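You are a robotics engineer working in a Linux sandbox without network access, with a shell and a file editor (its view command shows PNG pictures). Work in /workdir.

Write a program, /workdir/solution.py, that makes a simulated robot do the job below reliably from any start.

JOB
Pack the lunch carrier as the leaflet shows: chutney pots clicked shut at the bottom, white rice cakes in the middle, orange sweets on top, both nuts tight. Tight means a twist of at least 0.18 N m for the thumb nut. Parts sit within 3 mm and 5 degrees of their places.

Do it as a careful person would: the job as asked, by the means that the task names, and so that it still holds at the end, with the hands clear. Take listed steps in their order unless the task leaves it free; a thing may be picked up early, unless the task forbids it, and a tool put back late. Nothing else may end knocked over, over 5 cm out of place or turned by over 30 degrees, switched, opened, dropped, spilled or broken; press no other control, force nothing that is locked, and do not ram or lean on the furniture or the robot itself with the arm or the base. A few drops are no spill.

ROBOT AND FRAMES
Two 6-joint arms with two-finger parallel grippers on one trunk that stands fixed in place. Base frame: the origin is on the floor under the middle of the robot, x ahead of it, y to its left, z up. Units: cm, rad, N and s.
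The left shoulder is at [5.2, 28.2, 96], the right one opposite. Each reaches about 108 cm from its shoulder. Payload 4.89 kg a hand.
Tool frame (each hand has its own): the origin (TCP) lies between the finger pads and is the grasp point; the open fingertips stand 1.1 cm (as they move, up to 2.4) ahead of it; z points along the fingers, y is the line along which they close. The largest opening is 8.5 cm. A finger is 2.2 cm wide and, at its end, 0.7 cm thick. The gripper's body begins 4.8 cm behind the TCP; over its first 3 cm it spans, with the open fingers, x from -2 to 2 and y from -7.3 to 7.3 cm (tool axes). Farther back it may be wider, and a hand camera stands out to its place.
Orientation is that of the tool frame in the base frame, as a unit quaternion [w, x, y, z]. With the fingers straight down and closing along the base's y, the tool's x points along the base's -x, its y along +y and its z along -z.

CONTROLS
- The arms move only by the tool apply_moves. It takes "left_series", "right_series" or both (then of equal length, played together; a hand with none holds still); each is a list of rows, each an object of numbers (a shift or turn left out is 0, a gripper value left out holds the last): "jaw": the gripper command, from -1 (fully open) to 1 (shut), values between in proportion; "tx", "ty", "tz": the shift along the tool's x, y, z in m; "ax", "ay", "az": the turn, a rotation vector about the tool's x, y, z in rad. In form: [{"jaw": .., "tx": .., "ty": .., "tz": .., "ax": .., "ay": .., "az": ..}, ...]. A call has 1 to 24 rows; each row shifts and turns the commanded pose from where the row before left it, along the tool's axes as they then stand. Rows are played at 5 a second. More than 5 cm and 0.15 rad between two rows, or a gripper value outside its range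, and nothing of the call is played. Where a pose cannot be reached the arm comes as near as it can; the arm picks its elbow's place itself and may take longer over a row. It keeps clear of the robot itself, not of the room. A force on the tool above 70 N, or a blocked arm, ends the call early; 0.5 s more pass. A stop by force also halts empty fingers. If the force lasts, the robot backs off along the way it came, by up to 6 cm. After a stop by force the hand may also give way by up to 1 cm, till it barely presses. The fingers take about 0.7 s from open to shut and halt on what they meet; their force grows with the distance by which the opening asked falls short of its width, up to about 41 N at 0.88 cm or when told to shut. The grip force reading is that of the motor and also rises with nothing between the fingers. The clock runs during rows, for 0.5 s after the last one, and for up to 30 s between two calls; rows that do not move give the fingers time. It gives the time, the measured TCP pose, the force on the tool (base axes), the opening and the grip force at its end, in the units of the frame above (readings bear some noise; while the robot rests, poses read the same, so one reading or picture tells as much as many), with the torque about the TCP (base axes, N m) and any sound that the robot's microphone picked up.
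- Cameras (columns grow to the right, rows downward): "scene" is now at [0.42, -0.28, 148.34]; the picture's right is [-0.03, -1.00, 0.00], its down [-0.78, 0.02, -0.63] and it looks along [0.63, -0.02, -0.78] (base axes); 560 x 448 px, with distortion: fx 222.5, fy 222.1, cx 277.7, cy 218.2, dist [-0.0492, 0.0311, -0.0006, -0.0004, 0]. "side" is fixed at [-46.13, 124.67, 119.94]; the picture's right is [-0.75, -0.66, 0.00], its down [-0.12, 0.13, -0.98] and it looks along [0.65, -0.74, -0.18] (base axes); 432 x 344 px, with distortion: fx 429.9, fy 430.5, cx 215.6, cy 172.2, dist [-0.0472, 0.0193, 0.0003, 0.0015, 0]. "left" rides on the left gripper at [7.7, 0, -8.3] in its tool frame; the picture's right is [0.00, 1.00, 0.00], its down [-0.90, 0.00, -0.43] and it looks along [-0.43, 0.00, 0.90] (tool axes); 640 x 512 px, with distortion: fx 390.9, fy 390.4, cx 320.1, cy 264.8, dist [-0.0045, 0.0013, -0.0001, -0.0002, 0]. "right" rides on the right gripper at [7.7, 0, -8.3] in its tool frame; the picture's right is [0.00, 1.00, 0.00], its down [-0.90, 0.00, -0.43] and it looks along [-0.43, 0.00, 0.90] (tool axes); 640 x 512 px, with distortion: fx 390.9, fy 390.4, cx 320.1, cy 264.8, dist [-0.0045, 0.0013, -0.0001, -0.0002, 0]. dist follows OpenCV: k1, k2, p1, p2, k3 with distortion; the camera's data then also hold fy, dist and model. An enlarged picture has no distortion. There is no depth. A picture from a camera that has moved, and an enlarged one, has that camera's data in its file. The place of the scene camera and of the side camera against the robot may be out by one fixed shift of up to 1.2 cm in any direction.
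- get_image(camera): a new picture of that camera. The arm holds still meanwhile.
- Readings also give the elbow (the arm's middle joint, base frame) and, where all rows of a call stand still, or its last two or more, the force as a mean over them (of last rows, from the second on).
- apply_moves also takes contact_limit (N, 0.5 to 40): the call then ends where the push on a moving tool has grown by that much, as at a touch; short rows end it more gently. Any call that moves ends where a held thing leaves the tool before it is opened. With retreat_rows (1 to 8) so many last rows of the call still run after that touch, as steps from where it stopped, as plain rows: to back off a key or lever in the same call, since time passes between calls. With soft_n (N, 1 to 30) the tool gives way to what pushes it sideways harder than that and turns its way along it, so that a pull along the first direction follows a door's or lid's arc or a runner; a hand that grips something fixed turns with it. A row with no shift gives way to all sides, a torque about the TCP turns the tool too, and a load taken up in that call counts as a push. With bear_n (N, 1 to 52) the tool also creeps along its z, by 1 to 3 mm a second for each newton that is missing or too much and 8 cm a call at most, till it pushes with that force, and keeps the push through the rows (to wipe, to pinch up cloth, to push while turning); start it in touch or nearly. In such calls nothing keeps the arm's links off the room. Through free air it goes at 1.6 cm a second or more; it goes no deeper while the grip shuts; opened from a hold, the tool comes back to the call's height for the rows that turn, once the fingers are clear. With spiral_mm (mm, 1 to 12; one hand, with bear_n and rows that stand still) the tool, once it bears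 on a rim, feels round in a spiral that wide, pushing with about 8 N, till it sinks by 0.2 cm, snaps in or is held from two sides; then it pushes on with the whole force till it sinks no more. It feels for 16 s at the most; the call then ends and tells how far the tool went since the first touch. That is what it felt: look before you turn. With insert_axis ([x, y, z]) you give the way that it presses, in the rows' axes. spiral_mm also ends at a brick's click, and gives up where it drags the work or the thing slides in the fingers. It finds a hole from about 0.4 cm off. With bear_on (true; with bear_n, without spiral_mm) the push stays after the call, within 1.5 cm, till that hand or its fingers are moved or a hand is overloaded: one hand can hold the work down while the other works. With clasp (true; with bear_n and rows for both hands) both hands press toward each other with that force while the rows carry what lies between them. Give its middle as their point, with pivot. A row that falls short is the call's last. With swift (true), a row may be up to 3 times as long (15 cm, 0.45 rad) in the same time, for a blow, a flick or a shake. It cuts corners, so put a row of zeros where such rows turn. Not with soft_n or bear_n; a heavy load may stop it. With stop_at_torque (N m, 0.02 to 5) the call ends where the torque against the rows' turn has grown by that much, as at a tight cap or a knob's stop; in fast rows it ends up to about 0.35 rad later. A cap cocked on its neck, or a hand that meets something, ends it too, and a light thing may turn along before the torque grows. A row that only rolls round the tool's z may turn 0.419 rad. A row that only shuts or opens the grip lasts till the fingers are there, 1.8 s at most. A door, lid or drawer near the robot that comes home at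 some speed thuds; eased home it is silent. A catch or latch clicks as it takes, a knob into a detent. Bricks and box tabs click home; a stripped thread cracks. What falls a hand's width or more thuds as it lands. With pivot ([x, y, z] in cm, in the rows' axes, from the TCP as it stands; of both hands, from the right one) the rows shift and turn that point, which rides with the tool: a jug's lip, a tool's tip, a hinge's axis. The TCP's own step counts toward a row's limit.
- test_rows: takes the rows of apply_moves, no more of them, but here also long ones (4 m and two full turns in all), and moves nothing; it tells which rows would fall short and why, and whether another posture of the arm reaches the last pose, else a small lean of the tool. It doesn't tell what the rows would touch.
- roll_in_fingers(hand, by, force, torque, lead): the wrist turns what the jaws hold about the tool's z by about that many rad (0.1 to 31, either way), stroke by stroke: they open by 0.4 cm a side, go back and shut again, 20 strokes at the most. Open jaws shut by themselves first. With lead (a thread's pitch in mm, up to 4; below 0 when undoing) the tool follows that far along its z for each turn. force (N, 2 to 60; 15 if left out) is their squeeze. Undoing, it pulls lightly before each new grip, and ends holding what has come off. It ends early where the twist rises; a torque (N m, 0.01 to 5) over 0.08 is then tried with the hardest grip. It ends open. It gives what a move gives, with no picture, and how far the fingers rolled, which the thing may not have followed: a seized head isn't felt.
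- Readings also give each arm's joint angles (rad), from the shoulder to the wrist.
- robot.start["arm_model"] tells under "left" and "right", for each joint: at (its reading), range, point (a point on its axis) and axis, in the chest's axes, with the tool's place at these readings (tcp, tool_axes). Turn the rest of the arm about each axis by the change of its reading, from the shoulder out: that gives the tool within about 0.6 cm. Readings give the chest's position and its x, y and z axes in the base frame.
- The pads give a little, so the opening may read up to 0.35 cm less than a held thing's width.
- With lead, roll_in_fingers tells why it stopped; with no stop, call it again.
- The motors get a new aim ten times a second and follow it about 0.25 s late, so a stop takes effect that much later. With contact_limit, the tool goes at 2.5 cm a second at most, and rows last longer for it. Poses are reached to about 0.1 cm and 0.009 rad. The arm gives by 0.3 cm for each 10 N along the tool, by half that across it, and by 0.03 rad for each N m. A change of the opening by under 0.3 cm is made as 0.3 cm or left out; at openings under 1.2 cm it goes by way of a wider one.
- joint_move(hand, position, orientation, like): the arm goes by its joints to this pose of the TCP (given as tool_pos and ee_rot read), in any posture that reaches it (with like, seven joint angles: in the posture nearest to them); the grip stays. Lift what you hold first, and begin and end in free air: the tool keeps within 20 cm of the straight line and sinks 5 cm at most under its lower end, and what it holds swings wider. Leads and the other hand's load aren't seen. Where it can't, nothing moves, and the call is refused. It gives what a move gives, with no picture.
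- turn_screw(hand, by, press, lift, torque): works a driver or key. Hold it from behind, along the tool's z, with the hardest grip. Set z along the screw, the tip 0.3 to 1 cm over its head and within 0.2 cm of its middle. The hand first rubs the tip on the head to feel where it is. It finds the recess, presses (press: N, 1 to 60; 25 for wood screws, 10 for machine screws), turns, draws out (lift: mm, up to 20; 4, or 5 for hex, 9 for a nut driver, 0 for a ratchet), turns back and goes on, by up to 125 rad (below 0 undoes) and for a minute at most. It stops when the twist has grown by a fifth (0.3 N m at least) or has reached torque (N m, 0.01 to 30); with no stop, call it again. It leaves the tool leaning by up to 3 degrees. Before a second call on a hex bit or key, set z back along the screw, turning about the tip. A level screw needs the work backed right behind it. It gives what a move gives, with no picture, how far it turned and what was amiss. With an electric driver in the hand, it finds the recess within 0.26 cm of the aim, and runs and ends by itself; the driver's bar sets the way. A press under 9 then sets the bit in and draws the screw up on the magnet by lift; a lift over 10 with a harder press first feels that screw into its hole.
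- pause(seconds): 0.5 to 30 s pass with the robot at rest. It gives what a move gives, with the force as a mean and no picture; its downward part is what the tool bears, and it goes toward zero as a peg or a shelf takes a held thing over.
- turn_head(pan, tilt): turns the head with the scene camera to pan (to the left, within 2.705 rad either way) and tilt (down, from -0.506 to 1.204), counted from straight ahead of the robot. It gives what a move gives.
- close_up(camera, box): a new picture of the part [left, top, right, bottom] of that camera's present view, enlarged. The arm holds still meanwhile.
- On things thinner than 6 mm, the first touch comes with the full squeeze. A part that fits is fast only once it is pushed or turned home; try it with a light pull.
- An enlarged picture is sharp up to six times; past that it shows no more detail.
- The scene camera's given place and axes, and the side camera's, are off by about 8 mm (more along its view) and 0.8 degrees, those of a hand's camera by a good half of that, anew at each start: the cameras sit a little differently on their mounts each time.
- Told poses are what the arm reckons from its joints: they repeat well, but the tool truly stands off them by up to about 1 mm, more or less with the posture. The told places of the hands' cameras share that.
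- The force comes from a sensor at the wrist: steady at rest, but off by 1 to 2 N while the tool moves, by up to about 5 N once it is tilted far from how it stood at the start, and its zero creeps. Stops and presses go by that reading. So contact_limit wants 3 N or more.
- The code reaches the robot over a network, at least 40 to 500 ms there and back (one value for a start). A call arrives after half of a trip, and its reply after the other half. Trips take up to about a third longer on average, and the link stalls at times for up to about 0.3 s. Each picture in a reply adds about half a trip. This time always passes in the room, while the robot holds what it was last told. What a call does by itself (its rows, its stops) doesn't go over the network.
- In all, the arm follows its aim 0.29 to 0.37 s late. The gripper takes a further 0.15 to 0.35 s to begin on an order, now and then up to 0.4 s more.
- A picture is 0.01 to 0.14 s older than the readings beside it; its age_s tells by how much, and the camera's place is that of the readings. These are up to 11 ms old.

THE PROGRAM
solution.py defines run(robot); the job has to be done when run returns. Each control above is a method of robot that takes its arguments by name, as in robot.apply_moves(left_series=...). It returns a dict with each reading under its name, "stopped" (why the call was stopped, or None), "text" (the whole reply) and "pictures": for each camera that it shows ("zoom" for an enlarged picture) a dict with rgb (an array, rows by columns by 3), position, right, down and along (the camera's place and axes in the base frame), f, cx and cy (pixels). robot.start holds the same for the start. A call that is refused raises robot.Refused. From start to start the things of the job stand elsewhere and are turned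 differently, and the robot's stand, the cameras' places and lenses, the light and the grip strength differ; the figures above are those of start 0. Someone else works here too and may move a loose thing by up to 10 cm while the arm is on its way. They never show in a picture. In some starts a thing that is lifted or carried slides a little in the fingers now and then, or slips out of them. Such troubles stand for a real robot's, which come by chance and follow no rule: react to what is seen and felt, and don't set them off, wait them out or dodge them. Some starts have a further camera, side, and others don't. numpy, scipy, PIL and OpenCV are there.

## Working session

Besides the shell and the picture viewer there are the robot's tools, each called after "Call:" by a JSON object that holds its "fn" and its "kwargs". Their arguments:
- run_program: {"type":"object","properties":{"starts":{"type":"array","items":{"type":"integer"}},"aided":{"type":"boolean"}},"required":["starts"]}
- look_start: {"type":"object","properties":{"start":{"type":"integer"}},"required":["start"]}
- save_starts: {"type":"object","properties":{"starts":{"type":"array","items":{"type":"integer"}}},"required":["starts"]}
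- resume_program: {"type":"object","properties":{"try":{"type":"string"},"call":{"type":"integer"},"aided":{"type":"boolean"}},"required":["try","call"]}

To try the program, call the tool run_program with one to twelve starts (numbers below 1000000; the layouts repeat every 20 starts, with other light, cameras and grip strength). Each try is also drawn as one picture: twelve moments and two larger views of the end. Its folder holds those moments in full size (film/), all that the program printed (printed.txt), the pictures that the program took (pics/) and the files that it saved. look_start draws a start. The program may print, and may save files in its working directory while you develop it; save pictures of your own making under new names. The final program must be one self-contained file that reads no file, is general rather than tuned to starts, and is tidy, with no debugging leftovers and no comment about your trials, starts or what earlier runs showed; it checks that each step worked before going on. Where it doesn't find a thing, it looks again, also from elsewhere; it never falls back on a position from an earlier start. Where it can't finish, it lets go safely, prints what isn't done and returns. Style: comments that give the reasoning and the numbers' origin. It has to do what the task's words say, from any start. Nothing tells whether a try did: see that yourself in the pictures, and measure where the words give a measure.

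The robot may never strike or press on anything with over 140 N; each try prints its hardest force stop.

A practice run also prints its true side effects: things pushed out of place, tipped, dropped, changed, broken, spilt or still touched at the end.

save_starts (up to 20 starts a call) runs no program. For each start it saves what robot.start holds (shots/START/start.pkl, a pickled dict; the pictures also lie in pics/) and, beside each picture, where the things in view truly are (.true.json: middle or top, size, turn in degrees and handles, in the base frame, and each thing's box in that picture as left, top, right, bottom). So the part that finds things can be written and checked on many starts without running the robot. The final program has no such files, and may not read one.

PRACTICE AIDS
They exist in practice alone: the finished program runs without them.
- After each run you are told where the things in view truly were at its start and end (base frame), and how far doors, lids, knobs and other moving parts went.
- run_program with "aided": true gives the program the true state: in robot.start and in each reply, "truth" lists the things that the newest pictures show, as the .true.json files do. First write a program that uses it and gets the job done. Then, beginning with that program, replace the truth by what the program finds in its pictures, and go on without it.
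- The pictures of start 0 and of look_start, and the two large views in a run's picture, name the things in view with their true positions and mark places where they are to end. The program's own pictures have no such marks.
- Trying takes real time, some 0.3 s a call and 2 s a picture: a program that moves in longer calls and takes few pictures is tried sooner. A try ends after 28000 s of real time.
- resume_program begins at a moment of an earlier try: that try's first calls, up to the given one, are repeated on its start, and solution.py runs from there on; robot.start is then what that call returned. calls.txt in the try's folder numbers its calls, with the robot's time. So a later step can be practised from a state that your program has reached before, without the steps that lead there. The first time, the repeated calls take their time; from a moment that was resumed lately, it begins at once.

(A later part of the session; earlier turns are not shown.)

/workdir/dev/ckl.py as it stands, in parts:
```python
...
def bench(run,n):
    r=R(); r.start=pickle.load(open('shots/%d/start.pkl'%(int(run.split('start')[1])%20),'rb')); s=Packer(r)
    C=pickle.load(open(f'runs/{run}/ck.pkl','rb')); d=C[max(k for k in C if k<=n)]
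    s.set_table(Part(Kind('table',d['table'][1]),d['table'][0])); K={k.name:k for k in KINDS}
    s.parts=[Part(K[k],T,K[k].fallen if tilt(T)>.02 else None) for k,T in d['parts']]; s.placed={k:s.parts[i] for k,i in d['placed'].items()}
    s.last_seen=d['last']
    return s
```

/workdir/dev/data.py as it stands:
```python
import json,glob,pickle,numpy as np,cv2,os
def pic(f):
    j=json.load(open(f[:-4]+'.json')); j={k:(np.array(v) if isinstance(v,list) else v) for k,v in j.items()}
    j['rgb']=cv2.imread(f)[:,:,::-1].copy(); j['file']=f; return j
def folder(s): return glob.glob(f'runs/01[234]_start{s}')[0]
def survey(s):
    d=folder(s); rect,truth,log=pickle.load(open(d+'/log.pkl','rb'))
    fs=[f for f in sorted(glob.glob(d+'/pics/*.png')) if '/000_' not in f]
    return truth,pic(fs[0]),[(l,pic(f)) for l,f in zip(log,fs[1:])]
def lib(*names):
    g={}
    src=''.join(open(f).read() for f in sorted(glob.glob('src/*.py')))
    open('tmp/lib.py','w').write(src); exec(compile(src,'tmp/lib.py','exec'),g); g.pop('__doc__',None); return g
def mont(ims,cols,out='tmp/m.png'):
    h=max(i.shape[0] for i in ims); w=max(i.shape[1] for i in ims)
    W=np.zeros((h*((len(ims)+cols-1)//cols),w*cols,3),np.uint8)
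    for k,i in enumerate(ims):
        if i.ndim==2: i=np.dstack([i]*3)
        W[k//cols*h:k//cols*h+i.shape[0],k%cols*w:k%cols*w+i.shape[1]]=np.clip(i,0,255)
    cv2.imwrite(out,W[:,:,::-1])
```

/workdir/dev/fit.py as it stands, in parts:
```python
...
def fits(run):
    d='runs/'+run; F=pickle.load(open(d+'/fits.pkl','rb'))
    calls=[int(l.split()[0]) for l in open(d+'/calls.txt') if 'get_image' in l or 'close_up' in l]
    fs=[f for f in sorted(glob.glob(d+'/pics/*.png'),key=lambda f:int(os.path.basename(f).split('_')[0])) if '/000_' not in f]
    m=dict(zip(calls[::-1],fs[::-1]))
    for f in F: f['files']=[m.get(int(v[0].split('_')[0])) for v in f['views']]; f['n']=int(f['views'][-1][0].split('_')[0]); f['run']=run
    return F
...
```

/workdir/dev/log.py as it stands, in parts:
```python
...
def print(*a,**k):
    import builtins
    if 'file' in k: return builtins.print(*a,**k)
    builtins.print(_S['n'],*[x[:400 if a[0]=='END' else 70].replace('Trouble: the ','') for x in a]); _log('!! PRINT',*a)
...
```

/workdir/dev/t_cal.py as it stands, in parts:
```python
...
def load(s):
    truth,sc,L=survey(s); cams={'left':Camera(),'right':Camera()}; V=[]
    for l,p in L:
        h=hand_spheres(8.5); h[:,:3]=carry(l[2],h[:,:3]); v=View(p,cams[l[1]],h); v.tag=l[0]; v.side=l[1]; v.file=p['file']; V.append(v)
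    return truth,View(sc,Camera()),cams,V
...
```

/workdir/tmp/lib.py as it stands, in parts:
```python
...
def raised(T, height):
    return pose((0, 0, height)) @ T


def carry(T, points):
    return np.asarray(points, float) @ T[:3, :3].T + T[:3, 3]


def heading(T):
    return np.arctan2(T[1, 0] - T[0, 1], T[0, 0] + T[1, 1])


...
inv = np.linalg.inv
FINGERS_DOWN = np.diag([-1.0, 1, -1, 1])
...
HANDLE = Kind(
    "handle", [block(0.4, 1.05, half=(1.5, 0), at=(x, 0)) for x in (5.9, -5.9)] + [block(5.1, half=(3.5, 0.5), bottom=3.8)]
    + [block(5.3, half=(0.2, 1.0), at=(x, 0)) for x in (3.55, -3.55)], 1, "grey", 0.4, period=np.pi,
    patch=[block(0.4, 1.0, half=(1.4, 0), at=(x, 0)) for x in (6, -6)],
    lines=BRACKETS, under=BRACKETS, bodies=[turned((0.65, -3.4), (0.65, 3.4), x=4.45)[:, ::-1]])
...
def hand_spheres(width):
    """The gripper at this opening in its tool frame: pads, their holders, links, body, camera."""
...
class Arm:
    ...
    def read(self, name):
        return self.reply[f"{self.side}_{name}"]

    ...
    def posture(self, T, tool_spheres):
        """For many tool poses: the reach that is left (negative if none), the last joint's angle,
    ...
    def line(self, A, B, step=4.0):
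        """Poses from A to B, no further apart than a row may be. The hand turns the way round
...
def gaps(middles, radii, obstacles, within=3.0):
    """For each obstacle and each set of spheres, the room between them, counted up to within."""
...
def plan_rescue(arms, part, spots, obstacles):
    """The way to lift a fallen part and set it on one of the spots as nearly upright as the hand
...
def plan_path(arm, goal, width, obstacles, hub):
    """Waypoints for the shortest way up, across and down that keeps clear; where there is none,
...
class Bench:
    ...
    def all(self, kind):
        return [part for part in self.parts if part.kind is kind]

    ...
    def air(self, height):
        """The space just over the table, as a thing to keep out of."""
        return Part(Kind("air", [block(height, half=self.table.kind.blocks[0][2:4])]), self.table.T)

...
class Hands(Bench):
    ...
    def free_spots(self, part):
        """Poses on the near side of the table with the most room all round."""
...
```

```bash
cd /workdir && cat src/c_vision.py
```

```text
# ---------------------------------------------------------------- pictures

def ramp(value, zero, one):
    return np.clip((value - zero) / (one - zero), 0, 1)


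class Camera:
    def __init__(self):
        self.mount = np.eye(4)      # how it truly sits, against what is told
        self.table_tint = None      # log(R/G) and log(B/G) of the table top, as it sees them


class View:
    """A picture with its geometry. For a hand's camera, fingers holds the gripper's spheres."""

    def __init__(self, picture, camera, fingers=(), scale=1.0):
        self.camera, self.fingers = camera, fingers
        self.told = pose(picture["position"], Rotation.from_matrix(
            np.column_stack([picture["right"], picture["down"], picture["along"]])).as_rotvec())
        self.focal = scale * np.array([picture["f"], picture.get("fy", picture["f"])])
        self.centre = scale * np.array([picture["cx"], picture["cy"]]) - 0.5    # told from the pixel's corner
        self.bend = picture.get("dist", (0, 0))[:2]
        self.rgb = cv2.resize(picture["rgb"], None, fx=scale, fy=scale, interpolation=cv2.INTER_AREA)
        # Edges are sought in brightness and two colour differences; these weigh more, as shadows lack them.
        mix = np.float32([[1 / 3, -1.5, -0.75], [1 / 3, 0, 1.5], [1 / 3, 1.5, -0.75]])
        self.detail = 120 * np.log(cv2.GaussianBlur(self.rgb.astype(np.float32), (0, 0), 0.7) + 30) @ mix
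        self.mask_fingers()

    def mask_fingers(self):
        self.free = np.zeros(self.rgb.shape[:2], np.uint8)
        self.free[4:-4, 4:-4] = 1
        for *middle, radius in self.fingers:
            seen = carry(inv(self.T), middle)
            if radius < 1 and seen[2] > 3:
                size = self.focal[0] * (radius + 0.1) * np.linalg.norm(seen) / seen[2] ** 2
                cv2.circle(self.free, np.int32(self.project(middle)).tolist(), int(size), 0, -1)

    @property
    def T(self):
        return self.told @ self.camera.mount

    def project(self, points):
        seen = carry(inv(self.T), points)
        flat = np.clip(seen[..., :2] / np.maximum(seen[..., 2:], 0.01), -9, 9)
        r2 = np.minimum((flat ** 2).sum(-1, keepdims=True), 3)
        return flat * (1 + self.bend[0] * r2 + self.bend[1] * r2 ** 2) * self.focal + self.centre

    @staticmethod
    def sample(image, pixels, how=cv2.INTER_LINEAR):
        return cv2.remap(image, pixels.astype(np.float32), None, how)

    def index(self, pixels):
        """Rows and columns; what lies outside the picture is moved to its border, which is not free."""
        return tuple(np.clip(pixels[..., 1 - k] + 0.5, 0, self.free.shape[k] - 1).astype(int) for k in (0, 1))

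    def shows(self, pixels):
        return self.free[self.index(pixels)] > 0

    def tint(self):
        logs = np.log(cv2.GaussianBlur(self.rgb.astype(np.float32), (0, 0), 1.2) + 3)
        return logs[..., ::2] - logs[..., 1:2]

    def likeness(self, colour):
        """How well each pixel has this colour, 0 to 1. Tints count from the blue table's, which
        takes out the camera's colour cast; a neutral grey is then about 0.2 redder."""
        red, blue = np.moveaxis(self.tint() - self.camera.table_tint, -1, 0)
        light = cv2.blur(self.rgb.mean(2, dtype=np.float32), (3, 3))
        bare = (np.hypot(red, blue) < 0.12) & (self.free > 0)
        light /= np.median(light[bare] if bare.sum() > 500 else light)
        grey = ramp(red, 0.06, 0.16) * ramp(red, 0.6, 0.45) * ramp(blue, -0.7, -0.5)
        return {"grey": lambda: grey,
                "white": lambda: grey * ramp(light, 1.0, 1.4),
                "black": lambda: grey * ramp(light, 1.5, 1.1),
                "red": lambda: ramp(red, 0.5, 0.8) * ramp(blue, -0.7, -0.5),
                "orange": lambda: ramp(red, 0.3, 0.5) * ramp(blue, -0.45, -0.65),
                "chutney": lambda: ramp(red, 0.2, 0.1) * ramp(blue, -0.35, -0.65),
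                "not blue": lambda: ramp(blue, -0.1, -0.25)}[colour]()


def mosaic(views, grid, layer):
    """Mean of layer(view) over the views that show each point of the grid, and where any does."""
    total, count = 0, 0
    for view in views:
        pixels = view.project(grid)
        shown = view.shows(pixels)
        total, count = total + view.sample(layer(view), pixels) * shown, count + shown
    return (total / np.maximum(count, 1)).astype(np.float32), count > 0


def find_table(views, z):
    """The table top, as the rectangle round the largest blue area in front of the robot."""
    grid = plan_grid((85, 0), 65, z, 0.5)
    blue, shown = mosaic(views, grid, lambda view: view.tint() @ np.float32((-1, 1)))
    room, top = np.percentile(blue[shown], (30, 96))
    mask = cv2.morphologyEx(np.uint8(shown & (blue > (room + top) / 2)), cv2.MORPH_OPEN, np.ones((2, 2)))
    count, labels, stats, _ = cv2.connectedComponentsWithStats(cv2.dilate(mask, np.ones((7, 7))))
    if count < 2 or top - room < 0.2:
        raise Trouble("no table in sight")
    points = grid[(labels == 1 + stats[1:, cv2.CC_STAT_AREA].argmax()) & (mask > 0)]
    middle, size, degrees = cv2.minAreaRect(np.float32(points[:, :2]))
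    slab = block(0, half=np.divide(size, 2), bottom=-z)
    return Part(Kind("table", [slab]), level((*middle, z), np.radians(degrees)))


def learn_table_tint(views, table):
    """More than a third of the top lies bare, and that is the bluest of what is on it."""
    grid = plan_grid(table.T[:2, 3], table.kind.radius, table.T[2, 3], 0.5)
    on_top = table.distance(grid) < 0.01
    tints = np.vstack([view.sample(view.tint(), view.project(grid))[on_top & view.shows(view.project(grid))]
                       for view in views])
    blue = tints[:, 1] - tints[:, 0]
    return np.median(tints[blue > np.percentile(blue, 60)], axis=0)


def propose(kind, views, table, count):
    """Rough poses at which the kind's colour fills its outline and ends there, best first."""
    cell = 0.4 if kind.radius > 3 else 0.25
    grid = plan_grid(table.T[:2, 3], table.kind.radius + 2, table.T[2, 3] + kind.patch_z, cell)
    off_table = table.beside(grid) > (0 if kind.radius > 3 else 3.5)    # a small thing may stand on the very edge
    likeness, _ = mosaic(views, grid, lambda view: view.likeness(kind.colour))
    inside, around = likeness * ~off_table, np.maximum(likeness, off_table)     # the floor speaks against a thing
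    stencil = plan_grid((0, 0), kind.radius + 1, 0, cell)
    yaws = np.arange(0, max(kind.period, 1e-3), 0.7 / kind.radius)
    best, best_yaw = np.zeros(likeness.shape), np.zeros(likeness.shape)
    for yaw in yaws:
        outside = depth_outside(kind.patch, carry(level((0, 0, 0), -yaw), stencil)[..., :2])
        inner, outer = (outside < 0) & (outside > -1.5), (outside > 0) & (outside < 1)
        score = cv2.filter2D(inside, -1, inner / inner.sum()) - cv2.filter2D(around, -1, outer / outer.sum())
        best_yaw[score > best] = yaw
        best = np.maximum(best, score)
    best[table.beside(grid) > 1.5] = 0
    found = []
    while len(found) < count and best.max() > 0.15:
        at = np.unravel_index(best.argmax(), best.shape)
        found.append((best[at], level((*grid[at][:2], table.T[2, 3]), best_yaw[at])))
        best[np.linalg.norm(grid - grid[at], axis=2) < min(kind.radius, 4)] = 0
    return found


SIGHT = np.arange(0.5, 24, 0.5)     # steps along a line of sight


def edges_towards(part, eye):
    """The edge points that the part turns towards an eye, and the piece of edge that each stands
    for; all in the part's frame."""
    lines = list(part.look.lines if eye[2] > part.kind.height / 2 else part.look.under)
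    axes = np.linalg.svd([eye])[2]
    for body in part.look.bodies:
        seen = (body - eye) @ axes.T
        flat = seen[:, 1:] / seen[:, :1]
        order = cv2.convexHull(np.float32(1000 * flat), returnPoints=False).ravel()
        order = np.r_[order, order[0]]
        way = np.r_[0, np.cumsum(np.linalg.norm(np.diff(flat[order], axis=0), axis=1))]
        even = np.linspace(0, way[-1], 33 if part.kind.period else 81)
        lines.append(np.column_stack([np.interp(even, way, axis) for axis in body[order].T]))
    points = np.vstack([line[1:-1] for line in lines])
    pieces = np.vstack([line[2:] - line[:-2] for line in lines]) / 2
    if part.kind.period != np.pi:   # only the steel parts' blocks are exact enough to hide their own edges
        return points, pieces
    rays = points[:, None] + unit(eye - points)[:, None] * SIGHT[:24, None]
    shown = (depth_outside(part.kind.blocks, rays) > np.minimum(0.15 * SIGHT[:24] - 0.15, 0.15)).all(1)
    return points[shown], pieces[shown]


def unhidden(placed, view, others):
    """Which of these points none of the others hides from the view."""
    shown = view.shows(view.project(placed))
    rays = placed[:, None] + unit(view.T[:3, 3] - placed)[:, None] * SIGHT[:, None]
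    for other in others:
        near = shown & (np.linalg.norm(rays - other.middle, axis=2).min(1) < other.kind.radius + other.kind.height / 2)
        if near.any():
            shown[near] = other.distance(rays[near]).min(1) > 0.15
    return shown


def outline(part, view, others):
    """The part's edge points that the view shows, in the part's frame, with their pixels and
    the edges' normals in the picture."""
    points, pieces = edges_towards(part, carry(inv(part.T), view.T[:3, 3]))
    shown = unhidden(carry(part.T, points), view, [other for other in others if other is not part])
    points, pieces = points[shown], pieces[shown]
    pixels = view.project(carry(part.T, points))
    return points, pixels, unit(view.project(carry(part.T, points + 0.01 * pieces)) - pixels)[:, ::-1] * (1, -1)


STEP = 0.25     # pixels between the samples across an edge


def edge_strength(view, pixels, normals, reach):
    """Change of colour per pixel across each edge point, at offsets within reach; the change
    along the edge is taken off, so that grain and crossing edges count for little."""
    offsets = np.arange(-int(reach / STEP) - 2, int(reach / STEP) + 3) * STEP
    across = pixels[:, None] + offsets[:, None] * normals[:, None]
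    left, middle, right = (view.sample(view.detail, across + side * normals[:, None, ::-1] * (1, -1), cv2.INTER_CUBIC)
                           for side in (-1, 0, 1))
    colour = (left + middle + right) / 3
    strength = np.linalg.norm(colour[:, 4:] - colour[:, :-4], axis=2)
    return offsets[2:-2], strength, np.linalg.norm(right - left, axis=2)[:, 2:-2] / 2


def nearest_edges(view, pixels, normals, reach):
    """Offset of the best edge within reach of each point, and whether there is one."""
    offsets, strength, along = edge_strength(view, pixels, normals, reach)
    inner = strength[:, 1:-1]
    peak = (inner >= strength[:, :-2]) & (inner > strength[:, 2:]) & (inner > 2.5 + 2 * along[:, 1:-1])
    at = (peak * np.sqrt(inner) / (1 + (offsets[1:-1] / reach) ** 2)).argmax(1) + 1
    before, here, after = (strength[np.arange(len(at)), at + k] for k in (-1, 0, 1))
    return offsets[at] + STEP * (after - before) / np.maximum(4 * here - 2 * before - 2 * after, 1e-3), peak.any(1)


def sensitivity(part, view, points, normals):
    """Pixels that each point moves along its normal for a shift and turn of the part, and of
    the camera, each in its own frame."""
    between = inv(view.T) @ part.T
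    seen = carry(between, points)
    slope = np.column_stack([normals, -(normals * seen[:, :2]).sum(1) / seen[:, 2]]) * view.focal[0] / seen[:, 2:]
    own = slope @ between[:3, :3]
    return np.hstack([own, np.cross(points, own)]), -np.hstack([slope, np.cross(seen, slope)])


def adjust(parts, views, freedom, reaches, others=(), cameras=()):
    """Robust least squares that draws the parts' edges onto those in the pictures. freedom is
    the spread expected of a part's shift and turn; the cameras named get their mounts fitted too."""
    spread = np.r_[np.tile(freedom, len(parts)), np.tile((0.5, 0.5, 0.5, 0.02, 0.02, 0.02), len(cameras))]
    total = np.zeros(len(spread))
    for reach in reaches:
        rows, misses = [np.zeros((0, len(spread)))], [np.zeros(0)]
        for (i, part), view in itertools.product(enumerate(parts), views):
            points, pixels, normals = outline(part, view, others)
            if len(points):
                offsets, found = nearest_edges(view, pixels, normals, reach)
                row = np.zeros((found.sum(), len(spread) // 6, 6))
                row[:, i], of_camera = sensitivity(part, view, points[found], normals[found])
                if view.camera in cameras:
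                    row[:, len(parts) + cameras.index(view.camera)] = of_camera
                rows.append(row.reshape(-1, len(spread)) * spread)
                misses.append(offsets[found])
        rows, misses, change = np.vstack(rows), np.concatenate(misses), np.zeros(len(spread))
        for _ in range(6):
            weighted = rows.T / (1 + (3 * (rows @ change - misses) / reach) ** 2)
            change = np.linalg.solve(weighted @ rows + np.eye(len(spread)), weighted @ misses - total)
        total += change
        twists = (change * spread).reshape(-1, 2, 3)
        for part, twist in zip(parts, twists):
            part.T = part.T @ pose(*twist)
        for camera, twist in zip(cameras, twists[len(parts):]):
            camera.mount = camera.mount @ pose(*twist)


def agreement(part, views, others=()):
    """The share of the part's visible edges that the pictures bear out."""
    hits = []
    for view in views:
        points, pixels, normals = outline(part, view, others)
        if len(points):
            hits.extend(nearest_edges(view, pixels, normals, 1.5)[1])
    return np.sum(hits) / max(len(hits), 20)


def colour_share(part, view):
    """How much of the middle of the part has its kind's colour."""
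    grid = carry(part.T, plan_grid((0, 0), 0.5 * part.kind.radius, part.kind.patch_z, 0.2))
    return view.sample(view.likeness(part.kind.colour), view.project(grid)).mean()


TRIALS = np.vstack([np.zeros(6), np.random.default_rng(0).uniform(-2, 2, (3000, 6))])


def locate(part, views, freedom, others=()):
    """Fits the part's pose within about twice freedom of the present one; gives the agreement.
    Least squares alone may settle on a neighbouring edge, so trial poses are scored first."""
    freedom, expected = np.array(freedom, float), part.T
    for scale in (1, 0.35):
        trials = TRIALS * freedom * scale
        score = -0.1 * ((TRIALS * scale * (freedom > 0)) ** 2).sum(1)
        for view in views:
            points, pixels, normals = outline(part, view, others)
            if len(points):
                moved = np.clip(sensitivity(part, view, points, normals)[0] @ trials.T, -60, 60)
                offsets, strength, along = edge_strength(view, pixels, normals, np.abs(moved).max() + 1)
                merit = np.maximum(strength - along - 1, 0)
                slack = 2 * int(moved.std() / 6 / STEP) + 1
                merit = cv2.blur(cv2.dilate(merit / (merit + 4), np.ones((1, slack))), (slack, 1))
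                score += np.take_along_axis(merit, np.rint((moved - offsets[0]) / STEP).astype(int), 1).sum(0)
        part.T = part.T @ pose(*trials[score.argmax()].reshape(2, 3))
    fits = []
    for part.T in (expected, part.T):
        adjust([part], views, freedom, (3, 2, 1.5), others)
        fits.append((agreement(part, views, others), part.T))
    agreed, part.T = max(fits, key=first)
    return agreed
```

```bash
cd /workdir && cat dev/ckl.py; python3 - <<'E'
import pickle,numpy as np
np.set_printoptions(precision=2,suppress=True)
F=pickle.load(open('runs/050_start45/fits.pkl','rb'))
for f in F:
    if f['by']=='take_stock' and f['kind'] in('handle','leaflet'):
        print(f['kind'],f['views'][-1][0],f['T0'][:3,3],f['T'][:3,3],np.degrees(np.arctan2(f['T'][1,0],f['T'][0,0])).round(1),round(f['q'],2))
E
cat runs/050_start45/printed.txt
```

```text
import sys,time; sys.path.insert(0,'dev')
from data import *
G=lib(); globals().update(G)
np.set_printoptions(precision=2,suppress=True,linewidth=200)
class R:
    Refused=ValueError
def bench(run,n):
    r=R(); r.start=pickle.load(open('shots/%d/start.pkl'%(int(run.split('start')[1])%20),'rb')); s=Packer(r)
    C=pickle.load(open(f'runs/{run}/ck.pkl','rb')); d=C[max(k for k in C if k<=n)]
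    s.set_table(Part(Kind('table',d['table'][1]),d['table'][0])); K={k.name:k for k in KINDS}
    s.parts=[Part(K[k],T,K[k].fallen if tilt(T)>.02 else None) for k,T in d['parts']]; s.placed={k:s.parts[i] for k,i in d['placed'].items()}
    s.last_seen=d['last']
    return s
leaflet 041_right [87.1  14.9  74.01] [87.4  14.73 74.01] 134.1 0.22
leaflet 041_right [80.3   7.7  74.01] [80.43  7.62 74.01] -45.8 0.97
leaflet 041_right [90.3  11.7  74.01] [87.42 14.7  74.01] 134.1 0.23
leaflet 041_right [83.1  18.9  74.01] [84.01 17.77 74.01] 134.6 0.21
handle 041_right [76.3   6.9  74.01] [76.25  7.01 74.01] 135.0 0.91
handle 041_right [69.9  16.9  74.01] [69.95 16.87 74.01] 109.9 0.17
handle 041_right [85.9   0.1  74.01] [86.13  0.12 74.01] 156.8 0.11
handle 041_right [73.1   4.1  74.01] [73.18  3.9  74.01] 99.3 0.11
leaflet 444_right [87.5  14.5  74.01] [88.22 14.76 74.01] 131.3 0.2
leaflet 444_right [80.3   7.7  74.01] [80.46  7.57 74.01] -45.7 1.0
leaflet 444_right [83.1  18.9  74.01] [84.53 18.53 74.01] 131.9 0.15
leaflet 444_right [75.9  12.1  74.01] [74.3  13.9  74.01] -45.7 0.58
handle 444_right [76.3   6.9  74.01] [76.26  6.99 74.01] 135.1 0.94
handle 444_right [85.9   0.1  74.01] [85.93  0.22 74.01] 156.1 0.12
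handle 444_right [90.3  -1.1  74.01] [90.32 -0.94 74.01] 134.3 0.24
handle 444_right [71.1  28.1  74.01] [71.96 28.54 74.01] 51.7 0.7
leaflet 492_right [87.5  14.5  74.01] [87.14 15.68 74.01] 131.9 0.17
leaflet 492_right [80.3   7.7  74.01] [80.43  7.66 74.01] -45.8 0.98
leaflet 492_right [90.7  11.3  74.01] [92.27 11.03 74.01] 134.0 0.26
leaflet 492_right [83.1  18.9  74.01] [85.03 17.97 74.01] 131.5 0.18
handle 492_right [45.5   3.7  74.01] [45.63  3.51 74.01] 160.3 0.92
handle 492_right [56.7  -1.5  74.01] [57.   -0.69 74.01] 158.9 0.15
handle 492_right [71.9  17.7  74.01] [72.5  17.59 74.01] 134.7 0.13
handle 492_right [56.7   4.1  74.01] [56.7   4.16 74.01] 22.5 0.08
423 Trouble: no handle in sight.
472 handle had to be freed first.
878 END lid 0.15 tin 0.14 tin 0.10 tin 0.14 lid 0.00 handle 0.11 pot 0.07 cake 0.40 sweet 0.75 pot 0.15 cake 0.53 sweet 0.81 nut 0.07 lid 0.05 nut 0.08
879 The carrier is packed.
```

```bash
cd /workdir && cat src/b_parts.py src/a_head.py; cat dev/data.py
```

```text
# ---------------------------------------------------------------- shapes of the things
# Sizes are those of the real parts, measured in close-up pictures. Each part's origin is the
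# middle of its underside, with x along the line of the two rods.

def ring(radius, z, x=0.0, y=0.0, span=(0, 360), count=32):
    angle = np.radians(np.linspace(*span, count + 1))
    return np.column_stack([x + radius * np.cos(angle), y + radius * np.sin(angle), np.full(count + 1, z)])


def stroke(*corners, count=8):
    return np.vstack([np.linspace(a, b, count, endpoint=False) for a, b in zip(corners, corners[1:])] + [corners[-1]])


def both_ends(*lines):
    return [line * flip for line in lines for flip in ((1, 1, 1), (-1, -1, 1))]


def turned(*profile, x=0.0):
    """Points on a round body with this profile of (radius, height)."""
    return np.vstack([ring(radius, z, x, count=48) for radius, z in profile])


def eyelets(outer, z):
    return both_ends(ring(outer, z, ROD_X, span=(-110, 110), count=20), ring(0.4, z, ROD_X, count=16))


def block(top, radius=0.0, half=(0, 0), at=(0, 0), bottom=0.0, wall=np.inf):
    """An upright prism over a rectangle that is widened by radius (so also a cylinder);
    with a wall thickness it is hollow."""
    return (*at, *half, radius, bottom, top, wall)


def depth_outside(blocks, points):
    """Signed distance of points from the nearest of some blocks; flat points ignore height."""
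    nearest = np.inf
    for x, y, half_x, half_y, radius, bottom, top, wall in blocks:
        x, y = np.abs(points[..., 0] - x) - half_x, np.abs(points[..., 1] - y) - half_y
        depth = outside_corner(x, y) - radius
        depth = np.maximum(depth, -depth - wall)
        if points.shape[-1] == 3:
            depth = outside_corner(depth, np.maximum(points[..., 2] - top, bottom - points[..., 2]))
        nearest = np.minimum(nearest, depth)
    return nearest


def outside_corner(a, b):
    return np.where((a > 0) & (b > 0), np.sqrt(a * a + b * b), np.maximum(a, b))


class Look:
    """The edges that a thing shows. lines: its sharp edges, seen from above; under: those seen
    from below. bodies: its convex pieces, whose outline depends on the view."""

    def __init__(self, lines=(), bodies=(), under=()):
        self.lines, self.bodies, self.under = list(lines), list(bodies), list(under if under or bodies else lines)


class Kind:
    """blocks: its bulk. colour, at the height patch_z and within the outline of patch, marks it from
    afar. period: the turn after which it looks the same (0 if round). walls: bodies of steel, which
    mirror the table while the thing stands, and so are of use only for a fallen one."""

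    def __init__(self, name, blocks, count=1, colour=None, patch_z=0.0, patch=None, period=0.0, walls=(), **edges):
        self.name, self.blocks, self.count, self.period = name, blocks, count, period
        self.colour, self.patch_z, self.patch = colour, patch_z, patch or blocks
        self.standing = self.held = Look(**edges)
        self.fallen = Look(self.standing.lines, self.standing.bodies + list(walls), self.standing.under)
        self.height = max(b[6] for b in blocks)
        self.radius = max(np.hypot(abs(b[0]) + b[2], abs(b[1]) + b[3]) + b[4] for b in blocks)

    def bulk(self):
        """Points about 1 cm apart that fill it."""
        layers = np.linspace(0.3, self.height - 0.3, int(self.height + 0.8))
        grid = np.vstack([plan_grid((0, 0), self.radius, z, 1.0) for z in layers])
        return grid[depth_outside(self.blocks, grid) < 0.27]


ROD_X, ROD_TOP, PITCH = 7.4, 15.0, 0.1      # the rods have an M6 thread
RODS = (ROD_X, -ROD_X)
WELL_Y, FLOOR = 3.0, 0.4        # a tin's two wells; the floor's height in a tin and in the tray

FRAME = Kind(
    "frame", [block(0.6, 6.0), block(0.6, half=(8.35, 1.0))] + [block(ROD_TOP, 0.3, at=(x, 0)) for x in RODS],
    1, "grey", 0.6, period=np.pi,
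    lines=both_ends(ring(6.0, 0.6, span=(12, 168)), ring(0.205, ROD_TOP, ROD_X, count=24),
                    stroke((6.1, -1, 0.6), (8.35, -1, 0.6), (8.35, 1, 0.6), (6.1, 1, 0.6))))
BARE_RODS = Look(both_ends(ring(0.205, ROD_TOP, ROD_X, count=8)), [turned((0.3, 5), (0.3, ROD_TOP), x=x) for x in RODS])
TIN = Kind(
    "tin", [block(4.4, 6.2, wall=0.3), block(FLOOR, 6.2)] + [block(3.8, 1.0, at=(x, 0), bottom=3.4) for x in RODS],
    3, "grey", 4.3, period=np.pi, patch=[block(0, 6.2), block(0, 1.0, half=(ROD_X, 0))],
    lines=eyelets(0.99, 3.8) + both_ends(
        ring(6.21, 4.39, span=(10, 170)), ring(5.93, 4.39, span=(0, 180)), ring(5.76, FLOOR, span=(0, 180), count=16),
        ring(2.53, FLOOR, y=WELL_Y, count=16), ring(2.7, 0.74, y=WELL_Y, count=16)),
    under=eyelets(0.99, 3.4) + [ring(5.6, 0), ring(6.2, 0.35)], walls=[turned((6.2, 0.35), (6.2, 4.4))])
LID = Kind(
    "carrier lid", [block(1.0, 6.25), block(0.8, 1.0, half=(ROD_X, 0)), block(2.4, 0.78)], 1, "grey", 0.7, period=np.pi,
    lines=eyelets(1.0, 0.8) + both_ends(ring(6.25, 0.68, span=(10, 170))),
    under=eyelets(1.0, 0.4) + both_ends(ring(6.25, 0.4, span=(10, 170))) + [ring(5.7, 0)],
    bodies=[turned((0.78, 1.1), (0.78, 2.2), (0.58, 2.4))])
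BRACKETS = eyelets(1.1, 0.4) + both_ends(*[stroke((6.6, y, 0.4), (3.7, y, 0.4), (3.7, y, 5.2)) for y in (0.98, -0.98)],
                                         *[stroke((x, -1, 5.27), (x, 1, 5.27), count=6) for x in (3.44, 3.71)])
HANDLE = Kind(
    "handle", [block(0.4, 1.05, half=(1.5, 0), at=(x, 0)) for x in (5.9, -5.9)] + [block(5.1, half=(3.5, 0.5), bottom=3.8)]
    + [block(5.3, half=(0.2, 1.0), at=(x, 0)) for x in (3.55, -3.55)], 1, "grey", 0.4, period=np.pi,
    patch=[block(0.4, 1.0, half=(1.4, 0), at=(x, 0)) for x in (6, -6)],
    lines=BRACKETS, under=BRACKETS, bodies=[turned((0.65, -3.4), (0.65, 3.4), x=4.45)[:, ::-1]])
POT = Kind("chutney pot", [block(2.7, 2.0)], 2, "chutney", 2.5, lines=[ring(2.0, 2.7, count=24), ring(1.85, 2.7, count=72)],
           under=[ring(1.75, 0)], walls=[turned((1.75, 0), (2.0, 0.27), (2.0, 2.7))])
CAP = Kind("pot lid", [block(1.2, 2.3)], 2, "red", 0.7, lines=[ring(2.3, 1.1)],
           under=[ring(2.28, 0.02), ring(2.07, 0.02)], bodies=[turned((2.28, 0.02), (2.3, 1.1), (2.2, 1.2))])
# From above, an empty well has the outline of a cake; the crease round the cake's top tells them apart.
LENS = turned((1.4, 0), (2.2, 0.37), (2.4, 1.43), (2.03, 2.02), (1.4, 2.27), (0.1, 2.4))
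CAKE = Kind("rice cake", [block(2.4, 2.38)], 2, "white", 1.5, lines=[ring(2.0, 2.02, count=110)], bodies=[LENS])
CAKE.held = Look(bodies=[LENS * (1, 0.94, 1)])      # the fingers squeeze it a little
BALL = [(1.74 * np.cos(a), 1.56 + 1.74 * np.sin(a)) for a in np.linspace(-0.08, 1.4, 12)]      # it sits in a paper cup
SWEET = Kind("sweet", [block(3.3, 2.08)], 2, "orange", 1.7, bodies=[turned(*BALL), turned((1.68, 0), (2.05, 1.3), *BALL)])
NUT = Kind("thumb nut", [block(1.9, 1.3)], 2, "black", 1.3, lines=[ring(1.1, 1.9, count=96)], under=[ring(0.8, 0, count=70)],
           bodies=[turned((0.8, 0), (1.25, 0.55), (1.25, 1.65), (1.1, 1.9))])
TRAY = Kind(
    "tray", [block(FLOOR, 1.5, half=(11, 7.5)), block(1.2, 1.5, half=(11, 7.5), wall=1.0)], 1, "not blue", 1.0, period=np.pi,
    lines=both_ends(stroke((10.5, 9, 1), (-10.5, 9, 1), count=24), stroke((12.5, -7, 1), (12.5, 7, 1), count=24)))
# The leaflet is a board that leans back on a stand; its bulk is modelled as a flight of steps.
LEAFLET = Kind(
    "leaflet", [block(3 * k + 2, half=(21, 9.5 - 0.83 * k), at=(0, 9.5 + 0.83 * k)) for k in range(10)],
    1, "grey", 0.5, period=2 * np.pi, patch=[block(0, half=(21, 5), at=(0, 5))],
    lines=[stroke((-21, 15.1, 27), (-21, 0, 0.55), (21, 0, 0.55), (21, 15.1, 27), count=32)])
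KINDS = [LEAFLET, TRAY, TIN, FRAME, LID, HANDLE, CAP, SWEET, CAKE, POT, NUT]


class Part:
    def __init__(self, kind, T, look=None):
        self.kind, self.T, self.look = kind, T, look or kind.standing

    @property
    def middle(self):
        return carry(self.T, (0, 0, self.kind.height / 2))

    def distance(self, points):
        return depth_outside(self.kind.blocks, carry(inv(self.T), points))

    def beside(self, points):
        """Like distance, but seen along its own z."""
        return depth_outside(self.kind.blocks, carry(inv(self.T), points)[..., :2])


def in_leaflet(kind, middles, known):
    """Whether a part would be inside the leaflet's stand. So little of it would show there that any edge fits."""
    return sum((other.beside(middles) < -kind.radius / 2 for other in known if other.kind is LEAFLET), 0 * middles[..., 0]) > 0


# ---------------------------------------------------------------- shape of the hand

def beads(a, b, radius):
    """A bar from a to b as a row of spheres (x, y, z, radius)."""
    count = int(np.linalg.norm(np.subtract(b, a)) / max(radius, 0.6)) + 2
    return np.column_stack([np.linspace(a, b, count), np.full(count, radius)])


def fingertip(width):
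    """How far the tips stand ahead of the TCP: the fingers swing on links of 5.7 cm."""
    return np.sqrt(5.715 ** 2 - (width / 2 - 0.49) ** 2) - 3.25


def hand_spheres(width):
    """The gripper at this opening in its tool frame: pads, their holders, links, body, camera."""
    y, z = width / 2, fingertip(width)
    knuckle = (0, np.interp(width, (0, 5.4), (5.6, 6.3)), -6.6 - 0.28 * width)
    finger = np.vstack(
        [beads((x, y + 0.35, z - 0.3), (x, y + 0.35, z - 3.5), 0.37) for x in (-0.8, 0, 0.8)]
        + [beads((x, y + 0.9, z - 1.05), (x, y + 0.9, z - 4), 0.42) for x in (-0.4, 0.4)]
        + [beads((x, y + 0.7, z - 4.45), (x, 1.3, -8), 0.7) for x in (-1.15, 0, 1.15)]
        + [beads((-0.75, y + 2.5, z - 5.05), (0.75, y + 2.5, z - 5.05), 0.7),
           beads((0, y + 2.4, z - 5.3), knuckle, 0.9), beads((0, 0.5, -7), (0, 2.5, -8.5), 2.1)])
    return np.vstack([finger, finger * (1, -1, 1, 1), beads((0, 0, -12.5), (0, 0, -25), 4.3),
                      beads((-4, 0, -9.5), (-4, 0, -11), 2.0), [(8, 0, -10.05, 2.2)]])
"""Packs a three-tier lunch carrier in the order of its leaflet.

Lengths are in cm, angles in rad, forces in N. A pose is a 4 x 4 matrix in the base frame.
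"""
import contextlib
import functools
import itertools

import cv2
import numpy as np
from scipy.spatial.transform import Rotation


class Trouble(Exception):
    """A step did not go as planned; the text says what was seen or felt."""


# ---------------------------------------------------------------- poses

def pose(position=(0, 0, 0), turn=(0, 0, 0)):
    T = np.eye(4)
    T[:3, :3] = cv2.Rodrigues(np.array(turn, float))[0]
    T[:3, 3] = position
    return T


def level(position, yaw=0.0):
    return pose(position, (0, 0, yaw))


def raised(T, height):
    return pose((0, 0, height)) @ T


def carry(T, points):
    return np.asarray(points, float) @ T[:3, :3].T + T[:3, 3]


def heading(T):
    return np.arctan2(T[1, 0] - T[0, 1], T[0, 0] + T[1, 1])


def tilt(T):
    return np.arccos(np.clip(T[2, 2], -1, 1))


def turn_of(T):
    return Rotation.from_matrix(T[:3, :3]).as_rotvec()


def apart(A, B):
    """The distance between two poses, seen from above."""
    return np.linalg.norm(A[:2, 3] - B[:2, 3])


def wrap(angle, period=2 * np.pi):
    return (angle + period / 2) % period - period / 2


def plan_grid(middle, reach, z, cell):
    """Level points round middle; rows run along y and columns along x."""
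    steps = np.arange(-int(reach / cell), int(reach / cell) + 1) * cell
    x, y = np.meshgrid(middle[0] + steps, middle[1] + steps)
    return np.dstack([x, y, np.full_like(x, z)])


def unit(vectors):
    return vectors / (np.linalg.norm(vectors, axis=-1, keepdims=True) + 1e-12)


def first(items):
    return items[0]


inv = np.linalg.inv
FINGERS_DOWN = np.diag([-1.0, 1, -1, 1])


def hand_pose(position, yaw, lean=0.0):
    """At yaw 0 the camera is on the robot's side; a lean points the fingers away from it."""
    return level(position, yaw) @ pose(turn=(0, -lean, 0)) @ FINGERS_DOWN
import json,glob,pickle,numpy as np,cv2,os
def pic(f):
    j=json.load(open(f[:-4]+'.json')); j={k:(np.array(v) if isinstance(v,list) else v) for k,v in j.items()}
    j['rgb']=cv2.imread(f)[:,:,::-1].copy(); j['file']=f; return j
def folder(s): return glob.glob(f'runs/01[234]_start{s}')[0]
def survey(s):
    d=folder(s); rect,truth,log=pickle.load(open(d+'/log.pkl','rb'))
    fs=[f for f in sorted(glob.glob(d+'/pics/*.png')) if '/000_' not in f]
    return truth,pic(fs[0]),[(l,pic(f)) for l,f in zip(log,fs[1:])]
def lib(*names):
    g={}
    src=''.join(open(f).read() for f in sorted(glob.glob('src/*.py')))
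    open('tmp/lib.py','w').write(src); exec(compile(src,'tmp/lib.py','exec'),g); g.pop('__doc__',None); return g
def mont(ims,cols,out='tmp/m.png'):
    h=max(i.shape[0] for i in ims); w=max(i.shape[1] for i in ims)
    W=np.zeros((h*((len(ims)+cols-1)//cols),w*cols,3),np.uint8)
    for k,i in enumerate(ims):
        if i.ndim==2: i=np.dstack([i]*3)
        W[k//cols*h:k//cols*h+i.shape[0],k%cols*w:k%cols*w+i.shape[1]]=np.clip(i,0,255)
    cv2.imwrite(out,W[:,:,::-1])
```

```bash
cd /workdir && cat > tmp/r45.py <<'E'
exec(open('dev/ckl.py').read())
s=bench('050_start45',455)
C=pickle.load(open('runs/050_start45/ck.pkl','rb')); d=C[455]
for a,(m,t,aim) in zip(s.arms,d['cams']): a.aim=aim
print(d['parked'],[a.aim[:3,3] for a in s.arms])
h=s.all(HANDLE)[0]
cost,arm,grip,grasp,goal=plan_rescue(s.arms,h,s.free_spots(h),s.obstacles)
T=h.T@grasp
print(cost,arm.side,T,goal@grasp)
arm.held,arm.held_at=h,inv(T)@h.T
arm.aim=raised(T,2)
hub=s.table.T[:3,3]+(-22,0.2*arm.base[1],32)
ob=s.obstacles+[s.air(3.5)]
way=plan_path(arm,raised(goal@inv(arm.held_at),5.5),1.4,ob,hub)
for W in way: print(W[:3,3])
hs=hand_spheres(1.4); ps=np.insert(carry(arm.held_at,HANDLE.bulk),3,.55,axis=1)
P=[T]+[X for A,B in zip([T]+way,way) for X in arm.line(A,B,3.0)]
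car=list(s.placed.values())
for X in P:
    o=[]
    for sp in hs,ps:
        _,roll,m,r=arm.posture(X[None],sp); o.append(gaps(m,r,car,9.).min())
    print(X[:3,3],np.degrees(heading(X@FINGERS_DOWN)).round(),np.round(o,2),roll)
E
OMP_NUM_THREADS=1 python3 tmp/r45.py; ls runs/050_start45/pics | grep -E '^4[5-9].*png'
```

```text
[False, True] [array([70.82,  4.04, 99.18]), array([ 37.5 , -43.6 , 110.01])]
2.9763903561561724 left [[-0.62  0.7  -0.36 77.39]
 [ 0.71  0.7   0.13  6.3 ]
 [ 0.34 -0.17 -0.93 80.16]
 [ 0.    0.    0.    1.  ]] [[-0.86  0.34 -0.38 46.8 ]
 [ 0.38  0.93 -0.04  3.35]
 [ 0.34 -0.17 -0.93 79.76]
 [ 0.    0.    0.    1.  ]]
[77.39  6.3  91.16]
[ 46.8    3.35 110.26]
[46.8   3.35 85.26]
[77.39  6.3  80.16] -47.0 [0.23 1.6 ] [0.51]
[77.39  6.3  82.91] -47.0 [0.54 1.6 ] [0.51]
[77.39  6.3  85.66] -47.0 [1.01 1.65] [0.51]
[77.39  6.3  88.41] -47.0 [1.4  1.65] [0.51]
[77.39  6.3  91.16] -47.0 [2.35 1.74] [0.51]
[75.03  6.07 92.63] -45.0 [2.38 0.46] [0.47]
[72.68  5.84 94.1 ] -43.0 [ 3.49 -0.11] [0.44]
[70.33  5.62 95.57] -41.0 [4.44 1.36] [0.4]
[67.97  5.39 97.04] -39.0 [5.76 1.51] [0.36]
[65.62  5.16 98.51] -37.0 [7.22 2.9 ] [0.32]
[63.27  4.94 99.98] -35.0 [8.21 4.37] [0.28]
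[ 60.91   4.71 101.45] -33.0 [9.   5.87] [0.24]
[ 58.56   4.48 102.92] -31.0 [9.   7.84] [0.2]
[ 56.21   4.26 104.39] -29.0 [9. 9.] [0.16]
[ 53.85   4.03 105.86] -28.0 [9. 9.] [0.12]
[ 51.5    3.8  107.33] -26.0 [9. 9.] [0.07]
[ 49.15   3.58 108.79] -24.0 [9. 9.] [0.03]
[ 46.8    3.35 110.26] -22.0 [9. 9.] [-0.02]
[ 46.8    3.35 109.07] -22.0 [9. 9.] [-0.02]
[ 46.8    3.35 107.88] -22.0 [9. 9.] [-0.02]
[ 46.8    3.35 106.69] -22.0 [9. 9.] [-0.02]
[ 46.8    3.35 105.5 ] -22.0 [9. 9.] [-0.02]
[ 46.8    3.35 104.31] -22.0 [9. 9.] [-0.02]
[ 46.8    3.35 103.12] -22.0 [9. 9.] [-0.02]
[ 46.8    3.35 101.93] -22.0 [9. 9.] [-0.02]
[ 46.8    3.35 100.74] -22.0 [9. 9.] [-0.02]
[46.8   3.35 99.55] -22.0 [9. 9.] [-0.02]
[46.8   3.35 98.36] -22.0 [9. 9.] [-0.02]
[46.8   3.35 97.17] -22.0 [9. 9.] [-0.02]
[46.8   3.35 95.98] -22.0 [9.   8.63] [-0.02]
[46.8   3.35 94.79] -22.0 [9.  8.4] [-0.02]
[46.8   3.35 93.6 ] -22.0 [9.   8.33] [-0.02]
[46.8   3.35 92.41] -22.0 [9.   8.33] [-0.02]
[46.8   3.35 91.22] -22.0 [9.   8.43] [-0.02]
[46.8   3.35 90.03] -22.0 [9.   8.43] [-0.02]
[46.8   3.35 88.83] -22.0 [9.   8.43] [-0.02]
[46.8   3.35 87.64] -22.0 [9.   8.48] [-0.02]
[46.8   3.35 86.45] -22.0 [8.39 8.53] [-0.02]
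[46.8   3.35 85.26] -22.0 [7.74 8.53] [-0.02]
453_right.png
454_right.png
459_right.png
469_right.png
474_left.png
478_left.png
480_left.png
482_left.png
485_right.png
487_right.png
489_right.png
491_right.png
495_left.png
497_left.png
499_left.png
```

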